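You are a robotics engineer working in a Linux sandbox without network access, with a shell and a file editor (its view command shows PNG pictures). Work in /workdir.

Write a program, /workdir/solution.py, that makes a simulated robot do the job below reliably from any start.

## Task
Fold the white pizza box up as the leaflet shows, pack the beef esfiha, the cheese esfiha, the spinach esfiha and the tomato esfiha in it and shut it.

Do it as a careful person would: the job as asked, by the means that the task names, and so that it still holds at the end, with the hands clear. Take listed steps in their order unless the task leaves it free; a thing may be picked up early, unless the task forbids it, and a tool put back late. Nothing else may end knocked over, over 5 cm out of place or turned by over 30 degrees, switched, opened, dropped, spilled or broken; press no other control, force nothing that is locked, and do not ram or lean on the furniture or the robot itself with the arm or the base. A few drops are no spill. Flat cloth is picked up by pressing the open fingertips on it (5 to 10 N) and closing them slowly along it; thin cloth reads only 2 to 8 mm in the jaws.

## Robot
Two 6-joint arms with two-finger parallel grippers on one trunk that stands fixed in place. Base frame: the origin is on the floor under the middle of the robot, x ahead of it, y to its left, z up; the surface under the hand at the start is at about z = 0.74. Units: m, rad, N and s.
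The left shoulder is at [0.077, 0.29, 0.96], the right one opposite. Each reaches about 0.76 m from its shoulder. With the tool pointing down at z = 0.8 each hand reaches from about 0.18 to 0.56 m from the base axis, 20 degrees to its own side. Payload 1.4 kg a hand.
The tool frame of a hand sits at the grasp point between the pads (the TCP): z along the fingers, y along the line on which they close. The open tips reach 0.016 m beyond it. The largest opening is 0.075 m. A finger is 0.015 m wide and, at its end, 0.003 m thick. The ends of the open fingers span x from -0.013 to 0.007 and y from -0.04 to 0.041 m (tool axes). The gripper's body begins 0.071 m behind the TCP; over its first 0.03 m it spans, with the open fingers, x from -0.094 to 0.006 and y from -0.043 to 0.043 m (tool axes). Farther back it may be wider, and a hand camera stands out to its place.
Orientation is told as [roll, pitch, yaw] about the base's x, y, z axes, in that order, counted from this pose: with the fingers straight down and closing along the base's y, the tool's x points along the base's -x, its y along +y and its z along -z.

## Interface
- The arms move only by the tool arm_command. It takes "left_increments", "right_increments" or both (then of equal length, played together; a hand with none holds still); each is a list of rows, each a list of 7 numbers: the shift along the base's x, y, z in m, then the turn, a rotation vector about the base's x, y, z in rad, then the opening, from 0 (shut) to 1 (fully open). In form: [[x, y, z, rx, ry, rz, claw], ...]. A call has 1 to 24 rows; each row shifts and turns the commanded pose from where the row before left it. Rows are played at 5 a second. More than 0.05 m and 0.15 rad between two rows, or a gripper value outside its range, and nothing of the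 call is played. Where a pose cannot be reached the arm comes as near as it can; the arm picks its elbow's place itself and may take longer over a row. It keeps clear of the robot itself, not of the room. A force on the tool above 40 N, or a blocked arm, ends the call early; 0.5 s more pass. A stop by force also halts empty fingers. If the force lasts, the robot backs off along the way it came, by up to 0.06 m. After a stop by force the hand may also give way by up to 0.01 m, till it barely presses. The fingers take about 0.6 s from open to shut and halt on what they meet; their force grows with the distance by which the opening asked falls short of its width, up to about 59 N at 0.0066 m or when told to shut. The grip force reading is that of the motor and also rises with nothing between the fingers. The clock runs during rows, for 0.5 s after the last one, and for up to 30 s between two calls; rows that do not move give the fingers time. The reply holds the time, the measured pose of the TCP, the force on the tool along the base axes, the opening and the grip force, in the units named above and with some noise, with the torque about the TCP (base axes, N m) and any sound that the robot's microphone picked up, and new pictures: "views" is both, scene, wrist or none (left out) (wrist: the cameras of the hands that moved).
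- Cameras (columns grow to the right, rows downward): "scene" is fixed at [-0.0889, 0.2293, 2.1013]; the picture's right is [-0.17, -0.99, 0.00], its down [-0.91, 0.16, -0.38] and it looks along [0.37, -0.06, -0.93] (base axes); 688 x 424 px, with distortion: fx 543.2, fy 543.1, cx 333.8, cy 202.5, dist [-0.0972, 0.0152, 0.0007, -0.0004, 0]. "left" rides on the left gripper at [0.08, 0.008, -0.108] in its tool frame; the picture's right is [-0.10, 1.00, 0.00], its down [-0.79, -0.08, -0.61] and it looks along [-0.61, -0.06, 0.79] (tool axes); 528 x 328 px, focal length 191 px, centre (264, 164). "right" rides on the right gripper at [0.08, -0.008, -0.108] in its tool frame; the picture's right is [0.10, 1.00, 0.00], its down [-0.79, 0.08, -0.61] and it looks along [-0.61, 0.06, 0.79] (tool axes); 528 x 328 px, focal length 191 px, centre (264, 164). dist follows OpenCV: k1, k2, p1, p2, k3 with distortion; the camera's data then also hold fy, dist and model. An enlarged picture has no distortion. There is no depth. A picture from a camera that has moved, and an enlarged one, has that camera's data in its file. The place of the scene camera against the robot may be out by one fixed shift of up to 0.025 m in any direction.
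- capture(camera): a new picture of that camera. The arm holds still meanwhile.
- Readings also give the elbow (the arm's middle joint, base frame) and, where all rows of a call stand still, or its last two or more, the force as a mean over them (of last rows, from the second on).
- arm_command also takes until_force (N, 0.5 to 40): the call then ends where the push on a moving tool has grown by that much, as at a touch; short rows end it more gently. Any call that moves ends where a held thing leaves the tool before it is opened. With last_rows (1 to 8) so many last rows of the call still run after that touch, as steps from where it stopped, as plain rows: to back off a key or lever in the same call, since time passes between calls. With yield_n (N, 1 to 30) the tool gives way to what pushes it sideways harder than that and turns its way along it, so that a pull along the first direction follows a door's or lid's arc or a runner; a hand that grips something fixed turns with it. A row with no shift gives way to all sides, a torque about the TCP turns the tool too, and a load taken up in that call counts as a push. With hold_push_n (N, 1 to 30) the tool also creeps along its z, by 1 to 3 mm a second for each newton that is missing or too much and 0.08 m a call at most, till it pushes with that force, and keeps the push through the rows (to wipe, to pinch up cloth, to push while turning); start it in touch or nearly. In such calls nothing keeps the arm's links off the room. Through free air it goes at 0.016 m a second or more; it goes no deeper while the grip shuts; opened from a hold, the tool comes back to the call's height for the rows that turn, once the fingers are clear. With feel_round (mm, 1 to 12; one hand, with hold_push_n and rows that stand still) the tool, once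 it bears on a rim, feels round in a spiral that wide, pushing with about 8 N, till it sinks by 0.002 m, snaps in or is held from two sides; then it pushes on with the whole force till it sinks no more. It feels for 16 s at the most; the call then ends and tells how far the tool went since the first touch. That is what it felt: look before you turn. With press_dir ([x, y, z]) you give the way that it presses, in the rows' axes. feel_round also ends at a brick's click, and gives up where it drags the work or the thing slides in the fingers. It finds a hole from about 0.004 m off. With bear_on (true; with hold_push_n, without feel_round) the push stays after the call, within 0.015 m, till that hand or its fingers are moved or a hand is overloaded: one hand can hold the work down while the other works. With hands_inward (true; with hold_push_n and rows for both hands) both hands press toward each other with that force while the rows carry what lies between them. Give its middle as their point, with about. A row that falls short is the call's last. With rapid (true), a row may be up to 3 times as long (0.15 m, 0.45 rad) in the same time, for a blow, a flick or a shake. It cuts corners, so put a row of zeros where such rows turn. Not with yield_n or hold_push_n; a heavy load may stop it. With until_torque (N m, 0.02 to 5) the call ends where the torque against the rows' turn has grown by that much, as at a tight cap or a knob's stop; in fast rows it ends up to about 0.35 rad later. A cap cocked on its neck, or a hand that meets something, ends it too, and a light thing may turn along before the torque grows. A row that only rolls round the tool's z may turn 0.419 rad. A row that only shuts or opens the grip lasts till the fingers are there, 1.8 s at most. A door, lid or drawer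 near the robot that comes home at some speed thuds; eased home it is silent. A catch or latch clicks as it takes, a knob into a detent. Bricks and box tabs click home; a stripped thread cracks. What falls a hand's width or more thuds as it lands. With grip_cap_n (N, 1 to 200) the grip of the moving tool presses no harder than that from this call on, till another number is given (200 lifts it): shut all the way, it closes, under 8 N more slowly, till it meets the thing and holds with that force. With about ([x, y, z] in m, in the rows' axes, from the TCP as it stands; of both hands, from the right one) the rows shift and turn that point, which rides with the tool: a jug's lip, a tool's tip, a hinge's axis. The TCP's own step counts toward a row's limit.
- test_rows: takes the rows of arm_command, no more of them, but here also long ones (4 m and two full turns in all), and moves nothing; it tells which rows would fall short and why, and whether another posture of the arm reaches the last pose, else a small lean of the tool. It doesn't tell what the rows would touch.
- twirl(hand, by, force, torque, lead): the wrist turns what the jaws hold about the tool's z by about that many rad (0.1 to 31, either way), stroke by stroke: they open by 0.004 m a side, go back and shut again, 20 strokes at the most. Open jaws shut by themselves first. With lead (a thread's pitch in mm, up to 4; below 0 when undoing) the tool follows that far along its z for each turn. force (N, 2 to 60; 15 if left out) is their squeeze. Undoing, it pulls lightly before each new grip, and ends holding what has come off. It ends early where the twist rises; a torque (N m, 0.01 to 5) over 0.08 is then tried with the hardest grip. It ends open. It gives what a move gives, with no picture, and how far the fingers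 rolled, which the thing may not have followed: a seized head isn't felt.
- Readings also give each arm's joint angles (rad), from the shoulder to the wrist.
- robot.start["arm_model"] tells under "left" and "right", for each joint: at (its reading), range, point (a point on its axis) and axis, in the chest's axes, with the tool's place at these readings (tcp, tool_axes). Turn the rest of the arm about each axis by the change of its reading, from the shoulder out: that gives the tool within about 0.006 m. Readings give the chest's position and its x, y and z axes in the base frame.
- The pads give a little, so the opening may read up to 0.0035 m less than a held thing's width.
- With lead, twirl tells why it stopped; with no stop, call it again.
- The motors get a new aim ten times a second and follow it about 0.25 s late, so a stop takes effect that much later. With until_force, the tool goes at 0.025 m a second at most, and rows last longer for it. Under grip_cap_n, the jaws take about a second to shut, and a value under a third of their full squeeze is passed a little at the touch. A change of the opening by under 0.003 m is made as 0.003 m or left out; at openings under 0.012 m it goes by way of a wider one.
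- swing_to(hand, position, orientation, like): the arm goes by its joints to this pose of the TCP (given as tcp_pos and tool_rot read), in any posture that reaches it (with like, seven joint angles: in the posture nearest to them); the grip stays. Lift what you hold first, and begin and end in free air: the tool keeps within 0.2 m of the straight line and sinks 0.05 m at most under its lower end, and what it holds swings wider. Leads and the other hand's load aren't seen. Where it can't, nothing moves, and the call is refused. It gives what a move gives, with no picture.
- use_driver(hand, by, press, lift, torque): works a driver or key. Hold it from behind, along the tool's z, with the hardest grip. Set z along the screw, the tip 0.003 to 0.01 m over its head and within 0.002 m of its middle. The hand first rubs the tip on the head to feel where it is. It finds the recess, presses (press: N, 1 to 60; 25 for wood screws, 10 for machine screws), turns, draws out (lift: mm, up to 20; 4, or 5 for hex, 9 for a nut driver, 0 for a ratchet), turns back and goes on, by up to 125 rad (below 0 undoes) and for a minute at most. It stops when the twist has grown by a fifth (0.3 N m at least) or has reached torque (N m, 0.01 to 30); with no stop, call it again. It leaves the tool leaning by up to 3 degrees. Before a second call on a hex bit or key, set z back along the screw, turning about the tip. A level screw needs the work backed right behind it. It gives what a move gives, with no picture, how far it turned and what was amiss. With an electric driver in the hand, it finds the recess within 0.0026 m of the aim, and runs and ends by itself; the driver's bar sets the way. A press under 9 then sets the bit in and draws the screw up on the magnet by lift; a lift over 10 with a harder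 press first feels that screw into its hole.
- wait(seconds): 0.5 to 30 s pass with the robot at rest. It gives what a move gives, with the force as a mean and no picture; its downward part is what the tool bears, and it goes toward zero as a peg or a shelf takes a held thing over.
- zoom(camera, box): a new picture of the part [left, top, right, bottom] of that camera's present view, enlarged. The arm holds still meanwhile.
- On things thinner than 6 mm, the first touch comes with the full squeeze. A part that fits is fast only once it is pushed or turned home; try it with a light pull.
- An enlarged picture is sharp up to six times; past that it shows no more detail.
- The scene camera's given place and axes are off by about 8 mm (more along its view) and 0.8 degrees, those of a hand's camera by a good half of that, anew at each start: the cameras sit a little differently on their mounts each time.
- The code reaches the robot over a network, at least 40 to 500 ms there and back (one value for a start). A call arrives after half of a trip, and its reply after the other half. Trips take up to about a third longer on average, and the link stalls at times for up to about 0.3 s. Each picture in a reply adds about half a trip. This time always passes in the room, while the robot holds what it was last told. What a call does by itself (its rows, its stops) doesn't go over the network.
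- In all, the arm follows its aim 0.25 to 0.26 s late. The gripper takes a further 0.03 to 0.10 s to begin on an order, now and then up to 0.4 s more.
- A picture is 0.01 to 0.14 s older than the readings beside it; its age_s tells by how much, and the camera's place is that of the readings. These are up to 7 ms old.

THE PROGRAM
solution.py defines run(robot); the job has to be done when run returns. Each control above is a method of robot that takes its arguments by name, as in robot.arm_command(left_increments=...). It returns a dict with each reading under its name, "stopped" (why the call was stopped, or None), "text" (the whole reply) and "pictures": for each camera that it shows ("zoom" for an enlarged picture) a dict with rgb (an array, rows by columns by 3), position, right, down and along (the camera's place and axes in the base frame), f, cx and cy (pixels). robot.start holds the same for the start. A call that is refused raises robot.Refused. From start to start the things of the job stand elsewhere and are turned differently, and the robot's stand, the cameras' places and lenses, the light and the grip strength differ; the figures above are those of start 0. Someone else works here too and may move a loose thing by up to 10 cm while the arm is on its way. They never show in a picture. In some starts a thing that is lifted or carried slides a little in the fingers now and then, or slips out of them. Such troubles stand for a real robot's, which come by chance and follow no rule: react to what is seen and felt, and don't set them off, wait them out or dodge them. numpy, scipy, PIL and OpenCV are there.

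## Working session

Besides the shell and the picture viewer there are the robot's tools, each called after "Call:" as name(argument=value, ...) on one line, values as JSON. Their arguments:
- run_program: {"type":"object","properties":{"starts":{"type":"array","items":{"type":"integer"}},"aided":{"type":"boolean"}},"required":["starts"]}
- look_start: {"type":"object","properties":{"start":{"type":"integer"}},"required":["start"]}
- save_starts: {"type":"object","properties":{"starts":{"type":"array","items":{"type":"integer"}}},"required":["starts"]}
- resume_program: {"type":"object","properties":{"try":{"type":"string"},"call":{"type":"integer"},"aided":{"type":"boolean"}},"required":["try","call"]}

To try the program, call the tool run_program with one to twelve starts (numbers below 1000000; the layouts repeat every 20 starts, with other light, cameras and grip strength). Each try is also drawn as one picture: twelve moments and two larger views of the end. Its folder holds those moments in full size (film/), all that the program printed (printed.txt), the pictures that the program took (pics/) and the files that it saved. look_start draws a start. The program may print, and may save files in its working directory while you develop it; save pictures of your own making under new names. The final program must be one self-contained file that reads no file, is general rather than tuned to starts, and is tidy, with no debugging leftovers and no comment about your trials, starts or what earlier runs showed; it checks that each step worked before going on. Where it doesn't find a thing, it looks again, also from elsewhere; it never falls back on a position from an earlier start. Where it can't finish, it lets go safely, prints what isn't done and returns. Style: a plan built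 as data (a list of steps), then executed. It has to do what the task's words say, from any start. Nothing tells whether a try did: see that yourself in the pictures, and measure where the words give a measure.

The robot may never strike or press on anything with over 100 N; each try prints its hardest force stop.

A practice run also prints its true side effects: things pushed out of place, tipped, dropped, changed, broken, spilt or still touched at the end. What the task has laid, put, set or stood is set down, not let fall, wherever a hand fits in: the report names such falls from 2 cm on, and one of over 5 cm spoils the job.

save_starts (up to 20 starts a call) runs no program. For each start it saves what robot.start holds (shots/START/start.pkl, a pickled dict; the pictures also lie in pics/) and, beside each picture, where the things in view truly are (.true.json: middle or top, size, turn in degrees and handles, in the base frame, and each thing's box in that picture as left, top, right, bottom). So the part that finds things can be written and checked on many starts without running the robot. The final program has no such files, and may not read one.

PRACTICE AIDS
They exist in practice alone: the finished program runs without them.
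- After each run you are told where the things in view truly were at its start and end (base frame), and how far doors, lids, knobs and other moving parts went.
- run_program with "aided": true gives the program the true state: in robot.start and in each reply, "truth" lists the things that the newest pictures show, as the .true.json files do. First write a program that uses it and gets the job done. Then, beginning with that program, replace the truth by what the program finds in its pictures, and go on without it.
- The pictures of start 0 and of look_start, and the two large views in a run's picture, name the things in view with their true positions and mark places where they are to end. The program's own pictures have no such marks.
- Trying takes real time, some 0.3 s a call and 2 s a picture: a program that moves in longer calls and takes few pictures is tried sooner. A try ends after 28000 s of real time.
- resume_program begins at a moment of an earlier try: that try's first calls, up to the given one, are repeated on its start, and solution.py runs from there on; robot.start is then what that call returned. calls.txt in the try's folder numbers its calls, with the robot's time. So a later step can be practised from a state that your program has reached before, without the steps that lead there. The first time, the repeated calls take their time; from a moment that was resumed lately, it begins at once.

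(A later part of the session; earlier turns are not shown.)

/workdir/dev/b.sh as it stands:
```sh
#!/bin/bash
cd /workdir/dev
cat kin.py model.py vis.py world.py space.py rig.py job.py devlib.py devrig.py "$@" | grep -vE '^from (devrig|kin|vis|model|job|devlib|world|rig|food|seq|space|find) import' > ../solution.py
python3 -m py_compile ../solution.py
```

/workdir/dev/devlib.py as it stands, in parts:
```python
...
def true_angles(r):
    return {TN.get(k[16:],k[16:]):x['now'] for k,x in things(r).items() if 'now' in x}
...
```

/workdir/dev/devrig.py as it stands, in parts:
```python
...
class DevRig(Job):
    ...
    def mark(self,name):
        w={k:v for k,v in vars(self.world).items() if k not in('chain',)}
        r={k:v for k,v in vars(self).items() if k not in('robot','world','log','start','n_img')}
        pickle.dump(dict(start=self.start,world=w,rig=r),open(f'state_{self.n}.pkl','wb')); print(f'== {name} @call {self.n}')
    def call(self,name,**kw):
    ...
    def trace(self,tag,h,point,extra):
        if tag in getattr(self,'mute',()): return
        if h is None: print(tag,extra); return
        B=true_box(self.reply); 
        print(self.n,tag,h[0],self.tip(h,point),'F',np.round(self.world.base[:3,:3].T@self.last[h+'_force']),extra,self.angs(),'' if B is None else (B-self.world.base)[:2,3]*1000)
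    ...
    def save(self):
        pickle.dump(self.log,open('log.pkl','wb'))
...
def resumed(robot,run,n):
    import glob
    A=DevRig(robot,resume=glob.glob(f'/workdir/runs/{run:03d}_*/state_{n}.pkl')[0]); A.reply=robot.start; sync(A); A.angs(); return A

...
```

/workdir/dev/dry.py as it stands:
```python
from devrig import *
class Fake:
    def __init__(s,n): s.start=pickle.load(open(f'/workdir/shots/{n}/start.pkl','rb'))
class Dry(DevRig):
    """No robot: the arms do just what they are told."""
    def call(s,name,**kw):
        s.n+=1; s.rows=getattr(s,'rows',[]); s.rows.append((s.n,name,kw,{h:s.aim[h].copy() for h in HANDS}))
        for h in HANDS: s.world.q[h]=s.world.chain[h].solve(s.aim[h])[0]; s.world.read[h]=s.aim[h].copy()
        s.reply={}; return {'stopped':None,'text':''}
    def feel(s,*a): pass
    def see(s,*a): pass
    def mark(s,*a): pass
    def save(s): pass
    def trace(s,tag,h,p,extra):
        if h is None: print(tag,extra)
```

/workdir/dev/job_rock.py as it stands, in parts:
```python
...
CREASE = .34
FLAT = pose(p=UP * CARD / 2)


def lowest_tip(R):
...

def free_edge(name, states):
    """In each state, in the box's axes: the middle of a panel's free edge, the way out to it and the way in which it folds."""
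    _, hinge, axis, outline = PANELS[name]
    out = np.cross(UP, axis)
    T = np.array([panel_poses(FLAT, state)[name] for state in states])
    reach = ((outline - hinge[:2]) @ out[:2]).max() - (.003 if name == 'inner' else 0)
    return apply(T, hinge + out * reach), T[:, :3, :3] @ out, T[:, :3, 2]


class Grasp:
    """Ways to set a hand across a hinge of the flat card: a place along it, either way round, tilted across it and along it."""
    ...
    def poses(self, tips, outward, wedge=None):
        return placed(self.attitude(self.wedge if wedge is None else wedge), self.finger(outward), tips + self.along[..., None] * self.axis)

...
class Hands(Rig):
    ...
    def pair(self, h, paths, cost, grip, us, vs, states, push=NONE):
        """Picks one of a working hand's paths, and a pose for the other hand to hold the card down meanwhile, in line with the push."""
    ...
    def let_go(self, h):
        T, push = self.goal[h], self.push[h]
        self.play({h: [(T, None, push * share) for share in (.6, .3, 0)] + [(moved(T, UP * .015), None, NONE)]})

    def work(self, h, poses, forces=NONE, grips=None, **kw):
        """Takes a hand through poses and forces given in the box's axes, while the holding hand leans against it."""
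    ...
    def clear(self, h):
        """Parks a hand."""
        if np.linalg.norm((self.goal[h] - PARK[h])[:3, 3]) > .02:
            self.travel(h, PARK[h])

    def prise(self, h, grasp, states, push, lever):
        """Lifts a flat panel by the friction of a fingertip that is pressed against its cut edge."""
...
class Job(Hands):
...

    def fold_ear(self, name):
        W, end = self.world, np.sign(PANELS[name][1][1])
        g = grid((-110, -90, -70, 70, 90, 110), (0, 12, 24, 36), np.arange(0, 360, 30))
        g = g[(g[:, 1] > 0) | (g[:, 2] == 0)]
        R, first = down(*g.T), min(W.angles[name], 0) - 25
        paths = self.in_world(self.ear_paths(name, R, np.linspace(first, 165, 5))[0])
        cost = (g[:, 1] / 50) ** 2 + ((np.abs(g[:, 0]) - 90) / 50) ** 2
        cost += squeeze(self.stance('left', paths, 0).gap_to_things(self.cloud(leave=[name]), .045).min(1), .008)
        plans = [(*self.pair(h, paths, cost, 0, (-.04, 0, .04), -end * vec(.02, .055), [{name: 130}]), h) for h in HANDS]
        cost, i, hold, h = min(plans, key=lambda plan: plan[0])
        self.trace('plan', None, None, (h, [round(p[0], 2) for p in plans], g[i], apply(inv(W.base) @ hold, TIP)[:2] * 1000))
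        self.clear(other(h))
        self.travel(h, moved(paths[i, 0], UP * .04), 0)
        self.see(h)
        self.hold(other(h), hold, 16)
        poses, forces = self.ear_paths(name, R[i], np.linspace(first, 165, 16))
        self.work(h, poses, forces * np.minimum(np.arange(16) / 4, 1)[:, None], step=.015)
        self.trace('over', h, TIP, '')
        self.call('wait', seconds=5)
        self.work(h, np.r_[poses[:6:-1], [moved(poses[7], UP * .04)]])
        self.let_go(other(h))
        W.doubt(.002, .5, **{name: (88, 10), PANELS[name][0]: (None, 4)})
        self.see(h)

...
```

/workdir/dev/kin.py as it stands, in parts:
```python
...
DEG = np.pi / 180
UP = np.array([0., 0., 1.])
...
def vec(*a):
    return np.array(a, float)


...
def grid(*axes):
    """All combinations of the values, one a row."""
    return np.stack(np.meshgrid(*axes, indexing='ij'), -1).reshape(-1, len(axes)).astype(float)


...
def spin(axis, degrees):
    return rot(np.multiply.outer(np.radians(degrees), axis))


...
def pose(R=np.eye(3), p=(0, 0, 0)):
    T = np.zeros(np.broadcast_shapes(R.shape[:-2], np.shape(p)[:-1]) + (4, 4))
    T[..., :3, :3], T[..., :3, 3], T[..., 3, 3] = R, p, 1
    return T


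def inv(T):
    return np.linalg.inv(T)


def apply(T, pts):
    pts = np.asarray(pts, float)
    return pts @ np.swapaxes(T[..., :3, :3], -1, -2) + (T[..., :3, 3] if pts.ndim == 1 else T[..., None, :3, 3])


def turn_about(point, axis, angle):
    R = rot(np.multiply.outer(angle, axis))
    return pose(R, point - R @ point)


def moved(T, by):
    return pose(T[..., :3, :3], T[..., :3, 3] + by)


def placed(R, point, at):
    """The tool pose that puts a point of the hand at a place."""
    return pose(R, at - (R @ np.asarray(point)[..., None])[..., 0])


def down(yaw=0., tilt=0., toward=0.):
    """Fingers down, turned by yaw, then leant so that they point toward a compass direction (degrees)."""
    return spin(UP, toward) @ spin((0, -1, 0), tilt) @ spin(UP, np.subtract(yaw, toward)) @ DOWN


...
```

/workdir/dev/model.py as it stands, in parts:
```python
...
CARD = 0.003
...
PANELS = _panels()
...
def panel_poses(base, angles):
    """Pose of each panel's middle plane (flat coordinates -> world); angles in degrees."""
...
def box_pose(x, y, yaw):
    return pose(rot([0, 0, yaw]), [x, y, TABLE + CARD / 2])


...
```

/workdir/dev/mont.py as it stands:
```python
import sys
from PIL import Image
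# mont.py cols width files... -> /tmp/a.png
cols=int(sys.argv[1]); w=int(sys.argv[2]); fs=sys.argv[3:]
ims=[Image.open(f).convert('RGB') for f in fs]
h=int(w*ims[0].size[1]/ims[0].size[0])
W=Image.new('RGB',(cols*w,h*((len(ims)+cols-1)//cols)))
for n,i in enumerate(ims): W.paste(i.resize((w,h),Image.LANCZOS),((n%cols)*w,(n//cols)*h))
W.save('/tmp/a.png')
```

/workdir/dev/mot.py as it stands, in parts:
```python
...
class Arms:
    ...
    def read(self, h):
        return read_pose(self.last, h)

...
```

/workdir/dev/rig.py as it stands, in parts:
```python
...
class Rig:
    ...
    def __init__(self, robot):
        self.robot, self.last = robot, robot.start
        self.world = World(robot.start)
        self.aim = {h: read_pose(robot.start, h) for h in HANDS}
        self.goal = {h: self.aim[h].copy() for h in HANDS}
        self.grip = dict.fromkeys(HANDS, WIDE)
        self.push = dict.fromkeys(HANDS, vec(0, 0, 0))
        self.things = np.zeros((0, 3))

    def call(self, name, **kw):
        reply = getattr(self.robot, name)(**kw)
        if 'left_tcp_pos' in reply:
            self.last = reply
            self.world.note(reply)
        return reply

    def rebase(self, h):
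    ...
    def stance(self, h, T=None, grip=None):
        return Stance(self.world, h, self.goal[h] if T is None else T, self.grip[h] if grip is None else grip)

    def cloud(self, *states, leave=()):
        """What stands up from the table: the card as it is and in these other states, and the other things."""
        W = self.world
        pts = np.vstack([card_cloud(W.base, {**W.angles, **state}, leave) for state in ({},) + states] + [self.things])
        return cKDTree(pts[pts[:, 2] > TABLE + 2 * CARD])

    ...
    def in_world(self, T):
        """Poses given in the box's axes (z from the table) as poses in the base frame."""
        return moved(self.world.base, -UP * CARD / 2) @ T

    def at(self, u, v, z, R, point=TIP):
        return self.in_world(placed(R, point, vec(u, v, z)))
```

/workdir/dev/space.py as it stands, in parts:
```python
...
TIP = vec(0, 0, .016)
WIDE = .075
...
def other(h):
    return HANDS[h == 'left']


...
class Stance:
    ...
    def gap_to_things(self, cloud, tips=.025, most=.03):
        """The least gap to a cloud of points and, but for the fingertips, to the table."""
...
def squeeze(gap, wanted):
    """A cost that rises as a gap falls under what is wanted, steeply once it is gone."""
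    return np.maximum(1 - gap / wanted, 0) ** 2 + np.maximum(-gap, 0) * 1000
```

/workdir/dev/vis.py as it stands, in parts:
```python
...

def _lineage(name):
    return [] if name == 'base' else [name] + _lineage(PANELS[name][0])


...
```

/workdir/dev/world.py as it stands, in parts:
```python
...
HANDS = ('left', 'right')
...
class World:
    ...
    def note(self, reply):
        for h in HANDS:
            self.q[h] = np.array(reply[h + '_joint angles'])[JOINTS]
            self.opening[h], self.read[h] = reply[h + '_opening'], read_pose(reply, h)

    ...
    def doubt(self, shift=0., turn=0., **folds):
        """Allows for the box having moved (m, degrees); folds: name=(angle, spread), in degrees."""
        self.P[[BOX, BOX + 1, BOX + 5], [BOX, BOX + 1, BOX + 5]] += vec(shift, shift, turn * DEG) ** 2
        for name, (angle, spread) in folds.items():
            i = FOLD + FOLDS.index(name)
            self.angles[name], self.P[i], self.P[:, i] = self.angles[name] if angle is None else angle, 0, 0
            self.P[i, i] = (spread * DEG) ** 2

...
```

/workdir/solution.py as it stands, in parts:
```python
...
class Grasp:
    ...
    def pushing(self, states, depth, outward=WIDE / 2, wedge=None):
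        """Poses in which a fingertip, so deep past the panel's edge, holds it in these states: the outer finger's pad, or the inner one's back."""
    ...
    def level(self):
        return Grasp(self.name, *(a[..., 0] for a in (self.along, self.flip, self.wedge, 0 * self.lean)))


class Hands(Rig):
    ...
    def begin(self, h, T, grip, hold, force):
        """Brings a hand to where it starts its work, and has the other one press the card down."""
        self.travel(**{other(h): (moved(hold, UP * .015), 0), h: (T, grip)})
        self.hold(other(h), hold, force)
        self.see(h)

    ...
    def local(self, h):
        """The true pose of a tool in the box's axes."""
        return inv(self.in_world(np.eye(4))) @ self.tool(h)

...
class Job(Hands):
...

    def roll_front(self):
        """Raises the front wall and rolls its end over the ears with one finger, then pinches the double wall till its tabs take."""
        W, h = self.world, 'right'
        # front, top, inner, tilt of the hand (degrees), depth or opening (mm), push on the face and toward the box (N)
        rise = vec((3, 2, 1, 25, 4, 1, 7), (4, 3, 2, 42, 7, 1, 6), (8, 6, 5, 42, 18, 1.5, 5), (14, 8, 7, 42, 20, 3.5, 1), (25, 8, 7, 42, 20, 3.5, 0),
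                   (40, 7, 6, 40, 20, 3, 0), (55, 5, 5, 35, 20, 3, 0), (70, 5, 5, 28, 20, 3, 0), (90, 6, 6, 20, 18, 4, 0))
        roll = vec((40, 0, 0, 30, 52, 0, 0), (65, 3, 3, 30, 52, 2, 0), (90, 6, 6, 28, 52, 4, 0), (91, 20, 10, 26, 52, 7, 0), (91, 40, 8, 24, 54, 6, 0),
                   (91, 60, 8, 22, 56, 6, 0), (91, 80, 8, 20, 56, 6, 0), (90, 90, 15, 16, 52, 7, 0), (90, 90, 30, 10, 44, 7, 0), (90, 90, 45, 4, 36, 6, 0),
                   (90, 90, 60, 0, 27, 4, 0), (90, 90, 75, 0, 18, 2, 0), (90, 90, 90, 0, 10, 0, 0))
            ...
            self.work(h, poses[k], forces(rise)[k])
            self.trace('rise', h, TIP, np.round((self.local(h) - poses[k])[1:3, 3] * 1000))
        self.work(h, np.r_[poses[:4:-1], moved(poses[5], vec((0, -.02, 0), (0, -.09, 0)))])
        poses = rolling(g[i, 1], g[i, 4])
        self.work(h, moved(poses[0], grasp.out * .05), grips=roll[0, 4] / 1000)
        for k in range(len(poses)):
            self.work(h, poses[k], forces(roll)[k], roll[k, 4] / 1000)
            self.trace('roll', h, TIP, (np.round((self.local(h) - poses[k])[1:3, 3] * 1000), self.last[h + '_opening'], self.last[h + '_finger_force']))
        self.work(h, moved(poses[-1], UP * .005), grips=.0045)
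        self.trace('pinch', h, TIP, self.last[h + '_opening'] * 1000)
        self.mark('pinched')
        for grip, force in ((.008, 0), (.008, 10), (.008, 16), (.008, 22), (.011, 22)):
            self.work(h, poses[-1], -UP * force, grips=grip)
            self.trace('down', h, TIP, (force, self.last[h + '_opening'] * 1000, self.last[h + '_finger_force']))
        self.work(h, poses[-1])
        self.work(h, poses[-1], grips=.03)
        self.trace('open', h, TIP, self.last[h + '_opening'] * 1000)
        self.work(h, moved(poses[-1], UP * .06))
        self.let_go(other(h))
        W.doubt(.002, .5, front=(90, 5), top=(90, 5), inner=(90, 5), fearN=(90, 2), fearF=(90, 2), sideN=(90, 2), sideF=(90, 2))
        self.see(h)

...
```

Call:
resume_program(try="047_start17", call=223, aided=true)

```text
start 17: the program ran to its end; ended at 391 s after 7 calls; force stops 0; side effects: none; picture: runs/048_start17/film.png
truly, at the start (base frame, m): white pizza box middle [0.381, 0.153, 0.741], turned 14.0 degrees; beef esfiha middle [0.253, -0.211, 0.752], turned -97.0 degrees; white pizza box inside top [0.381, 0.155, 0.743], turned 14.0 degrees; cheese esfiha middle [0.327, -0.163, 0.752], turned -27.0 degrees; spinach esfiha middle [0.388, -0.227, 0.752], turned 43.0 degrees; tomato esfiha middle [0.462, -0.179, 0.752], turned 113.0 degrees; esfiha tray middle [0.358, -0.195, 0.744], turned -97.0 degrees; white pizza box left side middle [0.269, 0.125, 0.741], turned to 0.0 degrees (shut 90.0, open 0.0); white pizza box left front ear middle [0.299, 0.006, 0.741], turned to -0.0 degrees (shut 90.0, open 0.0); white pizza box front wall middle [0.41, 0.036, 0.741], turned to -0.0 degrees (shut 90.0, open 0.0); white pizza box wall top middle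 [0.417, 0.009, 0.741], turned to -0.0 degrees (shut 90.0, open 0.0); white pizza box inner wall middle [0.424, -0.017, 0.741], turned to 0.0 degrees (shut 90.0, open 0.0); white pizza box left back ear middle [0.24, 0.242, 0.741], turned to 0.0 degrees (shut 90.0, open 0.0); white pizza box back wall middle [0.352, 0.27, 0.741], turned to -0.0 degrees (shut 90.0, open 0.0); white pizza box right side middle [0.494, 0.181, 0.741], turned to 0.0 degrees (shut 90.0, open 0.0); white pizza box right front ear middle [0.523, 0.062, 0.741], turned to -0.0 degrees (shut 90.0, open 0.0)
truly, at the end (base frame, m): white pizza box middle [0.398, 0.155, 0.741], turned 10.0 degrees; beef esfiha middle [0.253, -0.211, 0.752], turned -97.0 degrees; white pizza box inside top [0.398, 0.157, 0.743], turned 10.0 degrees; cheese esfiha middle [0.327, -0.163, 0.752], turned -27.0 degrees; spinach esfiha middle [0.388, -0.227, 0.752], turned 43.0 degrees; tomato esfiha middle [0.462, -0.179, 0.752], turned 113.0 degrees; white pizza box right side middle [0.488, 0.17, 0.766], turned to 90.0 degrees (shut 90.0, open 0.0); white pizza box inner wall middle [0.413, 0.067, 0.768], turned to 108.5 degrees (shut 90.0, open 0.0); white pizza box left side middle [0.307, 0.139, 0.766], turned to 88.3 degrees (shut 90.0, open 0.0); white pizza box wall top middle [0.414, 0.063, 0.791], turned to 69.7 degrees (shut 90.0, open 0.0); white pizza box front wall middle [0.415, 0.06, 0.766], turned to 89.8 degrees (shut 90.0, open 0.0); white pizza box left back ear middle [0.317, 0.238, 0.766], turned to 84.3 degrees (shut 90.0, open 0.0); white pizza box back wall middle [0.378, 0.274, 0.742], turned to 0.2 degrees (shut 90.0, open 0.0); white pizza box lid middle [0.358, 0.388, 0.742], turned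 to -0.2 degrees (shut 90.0, open 0.0); white pizza box right lid wing middle [0.462, 0.409, 0.742], turned to 0.0 degrees (shut 90.0, open 0.0); white pizza box left lid wing middle [0.253, 0.373, 0.742], turned to 0.0 degrees (shut 90.0, open 0.0)
truly, parts that move: white pizza box left side turns from 90 (shut) to 0 (open) degrees: 0 at the start, 0 to 90.1 on the way, 88.3 at the end; white pizza box left front ear turns from 90 (shut) to 0 (open) degrees: -0 at the start, -0 to 108.6 on the way, 89.6 at the end; white pizza box front wall turns from 90 (shut) to 0 (open) degrees: -0 at the start, -1.2 to 92.3 on the way, 89.8 at the end; white pizza box wall top turns from 90 (shut) to 0 (open) degrees: -0 at the start, -0 to 97.3 on the way, 69.7 at the end; white pizza box inner wall turns from 90 (shut) to 0 (open) degrees: 0 at the start, 0 to 110 on the way, 108.5 at the end; white pizza box left back ear turns from 90 (shut) to 0 (open) degrees: 0 at the start, 0 to 84.3 on the way, 84.3 at the end; white pizza box back wall turns from 90 (shut) to 0 (open) degrees: -0 at the start, -0 to 0.2 on the way, 0.2 at the end; white pizza box right side turns from 90 (shut) to 0 (open) degrees: 0 at the start, 0 to 90.1 on the way, 90 at the end
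```

```bash
cd /workdir/dev; python3 mont.py 2 660 ../runs/048_start17/pics/*zoom*.png
```

```text
(no output)
```

View /tmp/a.png

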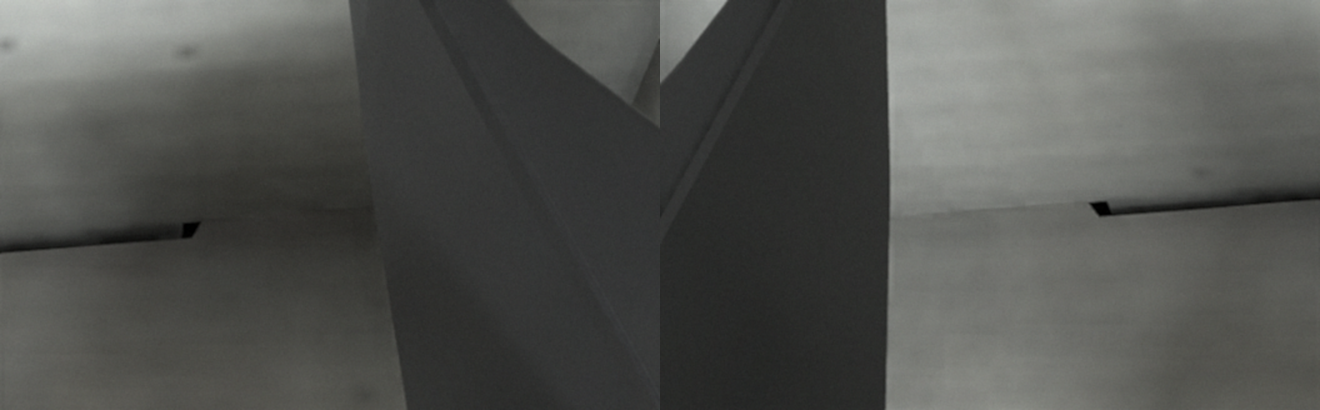

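```bash
cd /workdir/dev; cat > e17.py <<'EOF'
def run(robot):
    A=resumed(robot,47,212); h='right'; T=inv(A.in_world(np.eye(4)))@A.goal[h]
    tr=lambda t:A.trace(t,h,TIP,(A.last[h+'_opening'],A.last[h+'_finger_force'],*[true_angles(A.reply)[k] for k in('front','top','inner')]))
    try:
        A.work(h,T,grips=0); A.call('wait',seconds=1); tr('pinch'); A.mark('squeezed')
        A.work(h,np.array([T]*3),np.outer((7,14,20),-UP)); tr('push')
        for cap in (30,22,16,12,9):
            A.work(h,np.array([T]*3),-UP*20,grip_cap_n=cap); tr('cap%d'%cap)
            if true_angles(A.reply)['top']>80: break
        T=A.local(h); A.work(h,T); A.work(h,T,grips=.03,grip_cap_n=200); A.work(h,moved(T,UP*.06)); tr('off')
        A.let_go('left'); A.mark('pressed')
    finally: A.save()
EOF
./b.sh e17.py
```

```text
(no output)
```

Call:
resume_program(try="047_start17", call=212, aided=true)

```text
start 17: the program ran to its end; ended at 381 s after 11 calls; force stops 0; side effects: none; picture: runs/049_start17/film.png
truly, at the start (base frame, m): white pizza box middle [0.381, 0.153, 0.741], turned 14.0 degrees; beef esfiha middle [0.253, -0.211, 0.752], turned -97.0 degrees; white pizza box inside top [0.381, 0.155, 0.743], turned 14.0 degrees; cheese esfiha middle [0.327, -0.163, 0.752], turned -27.0 degrees; spinach esfiha middle [0.388, -0.227, 0.752], turned 43.0 degrees; tomato esfiha middle [0.462, -0.179, 0.752], turned 113.0 degrees; esfiha tray middle [0.358, -0.195, 0.744], turned -97.0 degrees; white pizza box left side middle [0.269, 0.125, 0.741], turned to 0.0 degrees (shut 90.0, open 0.0); white pizza box left front ear middle [0.299, 0.006, 0.741], turned to -0.0 degrees (shut 90.0, open 0.0); white pizza box front wall middle [0.41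, 0.036, 0.741], turned to -0.0 degrees (shut 90.0, open 0.0); white pizza box wall top middle [0.417, 0.009, 0.741], turned to -0.0 degrees (shut 90.0, open 0.0); white pizza box inner wall middle [0.424, -0.017, 0.741], turned to 0.0 degrees (shut 90.0, open 0.0); white pizza box left back ear middle [0.24, 0.242, 0.741], turned to 0.0 degrees (shut 90.0, open 0.0); white pizza box back wall middle [0.352, 0.27, 0.741], turned to -0.0 degrees (shut 90.0, open 0.0); white pizza box right side middle [0.494, 0.181, 0.741], turned to 0.0 degrees (shut 90.0, open 0.0); white pizza box right front ear middle [0.523, 0.062, 0.741], turned to -0.0 degrees (shut 90.0, open 0.0)
truly, at the end (base frame, m): white pizza box middle [0.398, 0.155, 0.741], turned 10.0 degrees; white pizza box inside top [0.398, 0.156, 0.743], turned 10.0 degrees; cheese esfiha middle [0.327, -0.163, 0.752], turned -27.0 degrees; spinach esfiha middle [0.388, -0.227, 0.752], turned 43.0 degrees; tomato esfiha middle [0.462, -0.179, 0.752], turned 113.0 degrees; white pizza box wall top middle [0.414, 0.063, 0.79], turned to 80.6 degrees (shut 90.0, open 0.0); white pizza box inner wall middle [0.413, 0.066, 0.767], turned to 98.4 degrees (shut 90.0, open 0.0); white pizza box front wall middle [0.415, 0.059, 0.766], turned to 89.5 degrees (shut 90.0, open 0.0); white pizza box left back ear middle [0.318, 0.238, 0.766], turned to 84.3 degrees (shut 90.0, open 0.0); white pizza box back wall middle [0.378, 0.274, 0.742], turned to 0.2 degrees (shut 90.0, open 0.0); white pizza box right back ear middle [0.446, 0.266, 0.765], turned to 73.0 degrees (shut 90.0, open 0.0); white pizza box right front ear middle [0.475, 0.073, 0.766], turned to 89.6 degrees (shut 90.0, open 0.0); white pizza box left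 side middle [0.308, 0.139, 0.766], turned to 88.8 degrees (shut 90.0, open 0.0); white pizza box right side middle [0.488, 0.17, 0.766], turned to 90.0 degrees (shut 90.0, open 0.0); white pizza box left front ear middle [0.352, 0.052, 0.766], turned to 89.6 degrees (shut 90.0, open 0.0); white pizza box lid middle [0.358, 0.388, 0.742], turned to -0.2 degrees (shut 90.0, open 0.0)
truly, parts that move: white pizza box left side turns from 90 (shut) to 0 (open) degrees: 0 at the start, 0 to 90.1 on the way, 88.8 at the end; white pizza box left front ear turns from 90 (shut) to 0 (open) degrees: -0 at the start, -0 to 108.6 on the way, 89.6 at the end; white pizza box front wall turns from 90 (shut) to 0 (open) degrees: -0 at the start, -1.2 to 92.3 on the way, 89.5 at the end; white pizza box wall top turns from 90 (shut) to 0 (open) degrees: -0 at the start, -0 to 97.3 on the way, 80.6 at the end; white pizza box inner wall turns from 90 (shut) to 0 (open) degrees: 0 at the start, 0 to 110.5 on the way, 98.4 at the end; white pizza box left back ear turns from 90 (shut) to 0 (open) degrees: 0 at the start, 0 to 84.3 on the way, 84.3 at the end; white pizza box back wall turns from 90 (shut) to 0 (open) degrees: -0 at the start, -0 to 0.2 on the way, 0.2 at the end; white pizza box right side turns from 90 (shut) to 0 (open) degrees: 0 at the start, 0 to 90.1 on the way, 90 at the end
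214 pinch r [  6.7 -93.   24.6] F [6. 4. 2.] (0.0084, 53.6, 90.0, 69.6, 110.5) inner=110 top=70 [ 0.  -0.2]
== squeezed @call 214
215 push r [  8.4 -91.9  26.5] F [ 2.  2. 22.] (0.0084, 53.9, 90.0, 70.0, 110.1)  [ 0.  -0.2]
216 cap30 r [  7.9 -91.7  26.1] F [ 1. -0. 22.] (0.0086, 31.8, 90.0, 70.1, 110.0)  [ 0.  -0.2]
217 cap22 r [  8.1 -91.5  26.2] F [ 2.  0. 21.] (0.0089, 24.9, 90.0, 70.4, 109.7)  [ 0.  -0.2]
218 cap16 r [  8.4 -91.7  25.7] F [-2. -2. 20.] (0.0091, 18.9, 89.8, 75.5, 104.8) inner=105 top=76 [ 0.  -0.2]
HEARD 219 heard: click, click
219 cap12 r [  8.7 -92.5  25.2] F [-1. -2. 19.] (0.0091, 13.0, 89.7, 81.0, 99.4) inner=99 top=81 [ 0.  -0.2]
222 off r [  8.5 -91.6  88.8] F [-7. -6. -1.] (0.0302, 0.1, 89.5, 80.6, 98.4)  [ 0.  -0.2]
== pressed @call 223
```

```bash
cd /workdir/dev; python3 - <<'EOF'
s=open('job.py').read()
a=s.index("        self.work(h, moved(poses[-1], UP * .005), grips=.0045)"); b=s.index("        self.work(h, moved(poses[-1], UP * .06))")
s=s[:a]+'''        self.heard.clear()
        self.work(h, np.array([poses[-1]] * 6), grips=0)
        for cap in (40, 24, 17, 13, 10, 8):
            self.work(h, np.array([poses[-1]] * 3), -UP * (10 if cap > 30 else 20), grip_cap_n=cap)
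            self.trace('down', h, TIP, (cap, self.last[h + '_opening'] * 1000, self.last[h + '_finger_force']))
        self.work(h, poses[-1])
        self.work(h, poses[-1], grips=.03, grip_cap_n=200)
'''+s[b:]
open('job.py','w').write(s)
s=open('rig.py').read()
s=s.replace("        self.things = np.zeros((0, 3))\n","        self.things = np.zeros((0, 3))\n        self.heard = []\n")
s=s.replace("            self.world.note(reply)\n","            self.world.note(reply)\n        self.heard += re.findall(r'click', ' '.join(re.findall(r'heard:.*', reply['text'])))\n")
open('rig.py','w').write(s)
EOF
cat > e17.py <<'EOF'
def run(robot):
    A=resumed(robot,49,223); W=A.world; h='left'; name='bearF'; A.mute=('felt',)
    side,hinge,axis,_=PANELS[name]
    def P(a): return panel_poses(FLAT,{side:90})[side]@turn_about(hinge,axis,np.radians(a))@placed(spin(UP,12)@np.c_[(0,1,0),-UP,(-1,0,0)],TIP,vec(.118,hinge[1]+.035,0))
    try:
        hold=A.at(-.004,-.057,.003,down(45,35,45))
        A.begin(h,A.in_world(moved(P(73),UP*.05)),.03,hold,18)
        for a,t in ((100,0),(100,30),(100,120),(100,300)):
            r=true_angles(A.reply)[name]
            A.work(h,P(r),grips=.03); A.work(h,np.array([P(r)]*4),grips=0); A.work(h,P(a))
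            for _ in range(t//30): A.call('wait',seconds=30)
            b=true_angles(A.reply)[name]
            A.work(h,P(r+5)); A.work(h,np.array([P(r+5)]*4),grips=.04); c=true_angles(A.reply)[name]; A.call('wait',seconds=20); print(t,r,b,c,true_angles(A.reply)[name])
    finally: A.save()
EOF
./b.sh e17.py
```

```text
(no output)
```

Call:
resume_program(try="049_start17", call=223, aided=true)

```text
start 17: the program ran to its end; ended at 961 s after 47 calls; force stops 0; side effects: esfiha box is still touched; esfiha box roll is still touched; picture: runs/050_start17/film.png
truly, at the start (base frame, m): white pizza box middle [0.381, 0.153, 0.741], turned 14.0 degrees; beef esfiha middle [0.253, -0.211, 0.752], turned -97.0 degrees; white pizza box inside top [0.381, 0.155, 0.743], turned 14.0 degrees; cheese esfiha middle [0.327, -0.163, 0.752], turned -27.0 degrees; spinach esfiha middle [0.388, -0.227, 0.752], turned 43.0 degrees; tomato esfiha middle [0.462, -0.179, 0.752], turned 113.0 degrees; esfiha tray middle [0.358, -0.195, 0.744], turned -97.0 degrees; white pizza box left side middle [0.269, 0.125, 0.741], turned to 0.0 degrees (shut 90.0, open 0.0); white pizza box left front ear middle [0.299, 0.006, 0.741], turned to -0.0 degrees (shut 90.0, open 0.0); white pizza box front wall middle [0.41, 0.036, 0.741], turned to -0.0 degrees (shut 90.0, open 0.0); white pizza box wall top middle [0.417, 0.009, 0.741], turned to -0.0 degrees (shut 90.0, open 0.0); white pizza box inner wall middle [0.424, -0.017, 0.741], turned to 0.0 degrees (shut 90.0, open 0.0); white pizza box left back ear middle [0.24, 0.242, 0.741], turned to 0.0 degrees (shut 90.0, open 0.0); white pizza box back wall middle [0.352, 0.27, 0.741], turned to -0.0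 degrees (shut 90.0, open 0.0); white pizza box right side middle [0.494, 0.181, 0.741], turned to 0.0 degrees (shut 90.0, open 0.0); white pizza box right front ear middle [0.523, 0.062, 0.741], turned to -0.0 degrees (shut 90.0, open 0.0)
truly, at the end (base frame, m): white pizza box middle [0.4, 0.152, 0.741], turned 11.0 degrees; white pizza box inside top [0.399, 0.153, 0.743], turned 11.0 degrees; spinach esfiha middle [0.388, -0.227, 0.752], turned 43.0 degrees; tomato esfiha middle [0.462, -0.179, 0.752], turned 113.0 degrees; white pizza box right back ear middle [0.445, 0.261, 0.766], turned to 77.6 degrees (shut 90.0, open 0.0); white pizza box inner wall middle [0.417, 0.064, 0.767], turned to 97.1 degrees (shut 90.0, open 0.0); white pizza box front wall middle [0.419, 0.057, 0.766], turned to 89.4 degrees (shut 90.0, open 0.0); white pizza box wall top middle [0.418, 0.06, 0.79], turned to 82.0 degrees (shut 90.0, open 0.0); white pizza box left front ear middle [0.356, 0.048, 0.766], turned to 89.6 degrees (shut 90.0, open 0.0); white pizza box back wall middle [0.376, 0.27, 0.741], turned to 0.0 degrees (shut 90.0, open 0.0); white pizza box left side middle [0.31, 0.134, 0.766], turned to 88.8 degrees (shut 90.0, open 0.0); white pizza box right side middle [0.49, 0.169, 0.766], turned to 89.3 degrees (shut 90.0, open 0.0); white pizza box left back ear middle [0.317, 0.233, 0.766], turned to 83.8 degrees (shut 90.0, open 0.0); white pizza box right lid wing middle [0.457, 0.407, 0.742], turned to -0.0 degrees (shut 90.0, open 0.0); white pizza box lid middle [0.354, 0.383, 0.742], turned to -0.0 degrees (shut 90.0, open 0.0); white pizza box left lid wing middle [0.249, 0.366, 0.742], turned to 0.0 degrees (shut 90.0, open 0.0)
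truly, parts that move: white pizza box left side turns from 90 (shut) to 0 (open) degrees: 0 at the start, 0 to 88.8 on the way, 88.8 at the end; white pizza box left front ear turns from 90 (shut) to 0 (open) degrees: -0 at the start, -0 to 89.6 on the way, 89.6 at the end; white pizza box front wall turns from 90 (shut) to 0 (open) degrees: -0 at the start, -0 to 90.5 on the way, 89.4 at the end; white pizza box wall top turns from 90 (shut) to 0 (open) degrees: -0 at the start, -0 to 82 on the way, 82 at the end; white pizza box inner wall turns from 90 (shut) to 0 (open) degrees: 0 at the start, 0 to 110.5 on the way, 97.1 at the end; white pizza box left back ear turns from 90 (shut) to 0 (open) degrees: 0 at the start, 0 to 84.3 on the way, 83.8 at the end; white pizza box back wall turns from 90 (shut) to 0 (open) degrees: -0 at the start, -1.5 to 0.2 on the way, 0 at the end; white pizza box right side turns from 90 (shut) to 0 (open) degrees: 0 at the start, 0 to 90 on the way, 89.3 at the end
231 see l 0.71 [-1.  -0.5 -0.  -0.1] inner=98(+0) back=-2(+2)
0 73.0 99.7 77.6 77.6
30 77.6 99.2 77.6 77.6
120 77.6 99.0 77.6 77.6
300 77.6 98.5 77.6 77.6
```

```bash
cd /workdir/dev
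python3 - <<'EOF'
s=open('job.py').read()
a=s.index("    def fold_ear(self"); b=s.index("    def roll_front(self")
s=s[:a]+'''    def twist(self, name, tip, heading, leans, firsts, lasts, us, vs, ends={}):
        """Pinches a panel and twists it about its hinge, while the folds that carry it go to their ends."""
        W, (parent, hinge, axis, _) = self.world, PANELS[name]

        def poses(ways, shares, ends=ends):
            flip, lean, first, last = ways.T
            carrier = np.array([panel_poses(FLAT, {**W.angles, **{k: W.angles[k] + (a - W.angles[k]) * t for k, a in ends.items()}})[parent] for t in shares])
            turn = turn_about(hinge, axis, np.radians(first[:, None] + np.outer(last - first, shares)))
            return carrier @ turn @ placed(edgewise(heading + lean, flip), TIP, vec(*tip, 0))[:, None]
        g, shares = grid((0, 1), leans, firsts, lasts), np.linspace(0, 1, 7)
        paths = self.in_world(poses(g, shares))
        paths = np.concatenate([paths[:, [0, 4]] @ pose(p=-UP * .05), paths], 1)
        cost = (g[:, 1] / 50) ** 2 + ((g[:, 2] - firsts[0]) / 40) ** 2 + (lasts[0] - g[:, 3]) / 20
        cost += squeeze(self.stance('left', self.in_world(poses(g, shares, {})), .003).gap_to_things(self.cloud(leave=[name]), .045).min(1), .003)
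        plans = [(*self.pair(h, paths, cost, .003, us, vs, [{name: lasts[0]}]), h) for h in HANDS]
        cost, i, hold, h = min(plans, key=lambda plan: plan[0])
        self.trace('plan', None, None, (h, [round(float(p[0]), 2) for p in plans], g[i], apply(inv(W.base) @ hold, TIP)[:2] * 1000))
        path = poses(g[i:i + 1], np.linspace(0, 1, 15))[0]
        swing = apply(panel_poses(FLAT, W.angles)[name], vec(*tip, 0)) - apply(path[0], TIP)
        over, grip = moved(path[0], swing / 2), .034 + np.linalg.norm(swing)
        self.begin(h, self.in_world(over @ pose(p=-UP * .05)), grip, hold, 18)
        self.work(h, np.array([over, path[0], path[0], path[0]]), grips=(grip, .012, 0, 0))
        self.trace('pinched', h, TIP, self.last[h + '_opening'] * 1000)
        self.work(h, path)
        self.trace('twisted', h, TIP, '')
        self.call('wait', seconds=2)
        self.work(h, path[:7:-1])
        self.work(h, path[8], grips=.025)
        self.work(h, path[8] @ pose(p=-UP * .05))
        self.let_go(other(h))
        W.doubt(.003, .7, **{name: (g[i, 3] * .56, 10), **{k: (None, 4) for k in lineage(parent)}})
        self.see(h)

    def fold_ear(self, name):
        s, end = np.sign(PANELS[name][1][:2])
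        self.twist(name, (s * .118, end * .128), 90 + s * 90, (-24, -12, 0, 12, 24), (-10, 5, 20), (146, 135), (-.06, 0, .06), (-.175, -.125, -.06, 0, .06))

    def crease_wing(self, name):
        s = np.sign(PANELS[name][1][0])
        self.twist(name, (s * .113, .288), -90, -s * vec(-10, 0, 15, 30, 45, 55), (0, 15), (125, 112), INSIDE, INSIDE)

    def crease_flap(self):
        self.twist('flap', (0, .343), -90, (-45, -30, -15, 0, 15, 30, 45), (0,), (125, 115), INSIDE, INSIDE, {'back': 15})

    def squeeze_wing(self, name):
        """Pushes a wing past square with the side of one finger, the other behind the lid, and squeezes the two together."""
        W, h, s = self.world, 'left', np.sign(PANELS[name][1][0])
        # the fingers' place outward of the hinge, opening, gap behind the lid (mm), push (N)
        table = vec((42, 38, 7, 0), (20, 38, 7, 0), (6, 38, 7, 3), (-8, 35, 5, 5), (-20, 28, 2, 4), (-32, 22, 0, 2), (-36, 19, 0, 0), (-36, 19, 0, 0))
        lid, grips = panel_poses(FLAT, W.angles)['lid'], table[:, 1] / 1000
        tips = np.c_[s * (.087 + table[:, 0] / 1000), np.full(len(table), .286), grips / 2 - CARD / 2 - table[:, 2] / 1000]
        g = vec(*[(s > 0, lean) for lean in (-10, 0, 15, 30)], *[(s < 0, lean) for lean in (40, 50)])
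        paths = lid @ placed(edgewise(-90 - s * g[:, 1], g[:, 0])[:, None], TIP, tips)
        lift = lid[:3, 1] * .06
        cost, i, hold = self.pair(h, self.in_world(np.concatenate([moved(paths[:, [0, -1]], lift), paths], 1)), (g[:, 1] / 70) ** 2, .04,
                                  INSIDE, INSIDE, [], vec(5, 0, 0))
        self.trace('plan', None, None, (cost, g[i], apply(inv(W.base) @ hold, TIP)[:2] * 1000))
        self.begin(h, self.in_world(moved(paths[i, 0], lift)), grips[0], hold, 26)
        for k in range(len(table)):
            self.work(h, paths[i, k], vec(-s * table[k, 3], 0, 0), grips[k])
            self.trace('squeeze', h, TIP, (np.round((self.local(h) - paths[i, k])[:3, 3] * 1000), self.last[h + '_opening'], self.last[h + '_finger_force']))
        self.call('wait', seconds=2)
        self.work(h, np.array([moved(paths[i, -1], lid[:3, 2] * .014)] * 3), grips=.06)
        self.work(h, moved(paths[i, -1], lid[:3, 2] * .014 + lift))
        self.let_go(other(h))
        W.doubt(.003, .7, **{name: (92, 6), 'back': (None, 4), 'lid': (None, 4)})
        self.see(h)

    def raise_lid(self):
        """Prises up the end of the lid and takes it up until the back wall stands."""
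        W, h = self.world, 'left'
        # back, lid, flap, tilt of the hand (degrees), depth (mm), push on the face and toward the box (N)
        rise = vec((1, .5, 0, 25, 4, .5, 5), (1.5, 1, 0, 42, 7, .5, 4), (3, 2.5, 0, 42, 18, 1, 3), (8, 7, 1, 42, 22, 1.5, 0), (20, 10, 1, 42, 22, 1.5, 0),
                   (35, 9, 1, 42, 22, 1.5, 0), (50, 9, 1, 40, 22, 1.5, 0), (65, 9, 1, 38, 22, 1.5, 0), (80, 9, 1, 35, 22, 1.5, 0), (90, 15, 2, 35, 22, 2, 0),
                   (90, 30, 2, 35, 22, 2, 0))
        states = [dict(zip(('back', 'lid', 'flap'), row)) for row in rise]
        g = grid((-.04, 0, .04), (0, 1), (5, 10, 15), (-15, 15))
        ways = Grasp('flap', *g.T)
        paths = self.in_world(np.concatenate([ways.level().pushing([{}], 0), ways.pushing(states, rise[:, 4] / 1000, wedge=rise[:, 3])], 1))
        cost, i, hold = self.pair(h, paths, .3 * (g[:, 0] / .1) ** 2 + ((g[:, 2] - 12) / 20) ** 2, WIDE, INSIDE, INSIDE, states[-3:], ways.out * 6)
        self.trace('plan', None, None, (cost, g[i] * (1000, 1, 1, 1), apply(inv(W.base) @ hold, TIP)[:2] * 1000))
        grasp = Grasp('flap', *g[i])
        self.begin(h, moved(paths[i, 0], W.base[:3, :3] @ grasp.out * .008 + UP * .035), WIDE, hold, 22)
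        self.prise(h, grasp, [{}], 8, .27)
        poses = grasp.pushing(states, rise[:, 4] / 1000, wedge=rise[:, 3])
        forces = free_edge('flap', states)[2] * rise[:, 5:6] - np.outer(rise[:, 6], grasp.out)
        for k in range(len(poses)):
            self.work(h, poses[k], forces[k])
            self.trace('rise', h, TIP, np.round((self.local(h) - poses[k])[1:3, 3] * 1000))
        self.work(h, np.r_[poses[:4:-1], moved(poses[5], vec((0, .03, 0), (0, .09, .04)))])
        self.let_go(other(h))
        W.doubt(.002, .5, back=(44, 5), lid=(9, 6), flap=(0, 3))
        self.see(h)

'''+s[b:]
s=s.replace('''def free_edge(''','''def edgewise(heading, flip):
    """A hand that lies in the flat card's plane, pointing this way, with a finger on either face."""
    return spin(UP, heading) @ np.c_[(0, 1, 0), UP, (1, 0, 0)] @ spin(UP, 180 * flip)


def free_edge(''').replace("FLAT = pose(p=UP * CARD / 2)\n","FLAT = pose(p=UP * CARD / 2)\nINSIDE = (-.055, -.025, 0, .025, .055)\n")
open('job.py','w').write(s)
s=open('vis.py').read().replace('_lineage','lineage'); open('vis.py','w').write(s)
EOF
cat > t29.py <<'EOF'
from dry import *
import sys
class Stop(Exception): pass
class D(DevRig):
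    def trace(s,tag,h,p,extra):
        print(*[round(float(e),2) if np.isscalar(e) and not isinstance(e,str) else e for e in extra],end=' | '); raise Stop
A=D(Fake(17),resume='/workdir/runs/049_start17/state_223.pkl'); W=A.world; a0=dict(W.angles,front=90,top=85,inner=95,fearN=90,fearF=90)
for x,y,yaw in [(.398,.155,10),(.36,.15,0),(.42,.12,0)]:
    W.base=box_pose(x,y,yaw*DEG); print((x,y,yaw))
    for name,args,ang in (('raise_lid',(),{}),)+tuple((n,a,dict(back=44,lid=l)) for n,a in (('crease_wing',('wingN',)),('crease_wing',('wingF',)),('squeeze_wing',('wingN',)),('squeeze_wing',('wingF',)),('crease_flap',())) for l in (9,)):
        W.angles=dict(a0,**ang); t=time.time()
        try: getattr(A,name)(*args)
        except Stop: print(name,*args,'%.1fs'%(time.time()-t))
EOF
python3 t29.py
```

```text
(0.398, 0.155, 10)
0.64 [ 40.   0.  10. -15.] [-5.   2.7] | raise_lid 9.5s
left [4.38, 419.14] [  1.  15.   0. 125.] [ 0.9 -1.5] | crease_wing wingN 8.4s
left [48.93, 1758.38] [  1.  10.   0. 112.] [ 0.9 -1.5] | crease_wing wingF 8.1s
63.83 [  0. -10.] [-26.3  57.4] | squeeze_wing wingN 3.0s
1.72 [  1. -10.] [-26.3  57.4] | squeeze_wing wingF 3.0s
left [0.12, 850.94] [  1.  15.   0. 125.] [ 0.9 -1.5] | crease_flap 8.6s
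(0.36, 0.15, 0)
0.9 [-40.   0.  10. -15.] [ 30.6 -23. ] | raise_lid 9.5s
left [4.35, 567.82] [  1.  15.   0. 125.] [  0.  -24.9] | crease_wing wingN 7.4s
left [39.14, 1763.68] [  0.  -0.  15. 125.] [  0.  -24.9] | crease_wing wingF 7.0s
3.2 [ 1. 40.] [-29.   59.5] | squeeze_wing wingN 2.7s
42.22 [  1. -10.] [-29.   59.5] | squeeze_wing wingF 2.5s
left [0.38, 1070.26] [  1.  30.   0. 125.] [-25.    0.1] | crease_flap 6.2s
(0.42, 0.12, 0)
0.8 [-40.   0.  10. -15.] [ 24.2 -24.6] | raise_lid 8.1s
left [1.94, 427.0] [  1.  45.   0. 125.] [ 3.3 -1.2] | crease_wing wingN 5.9s
left [62.27, 1761.58] [  0.  -0.  15. 112.] [ 3.3 -1.2] | crease_wing wingF 7.0s
1.56 [ 1. 40.] [-28.4  59.9] | squeeze_wing wingN 2.4s
54.87 [  1. -10.] [-28.4  59.9] | squeeze_wing wingF 2.4s
left [0.23, 896.46] [  1.  15.   0. 125.] [ 3.3 -1.2] | crease_flap 7.0s
```

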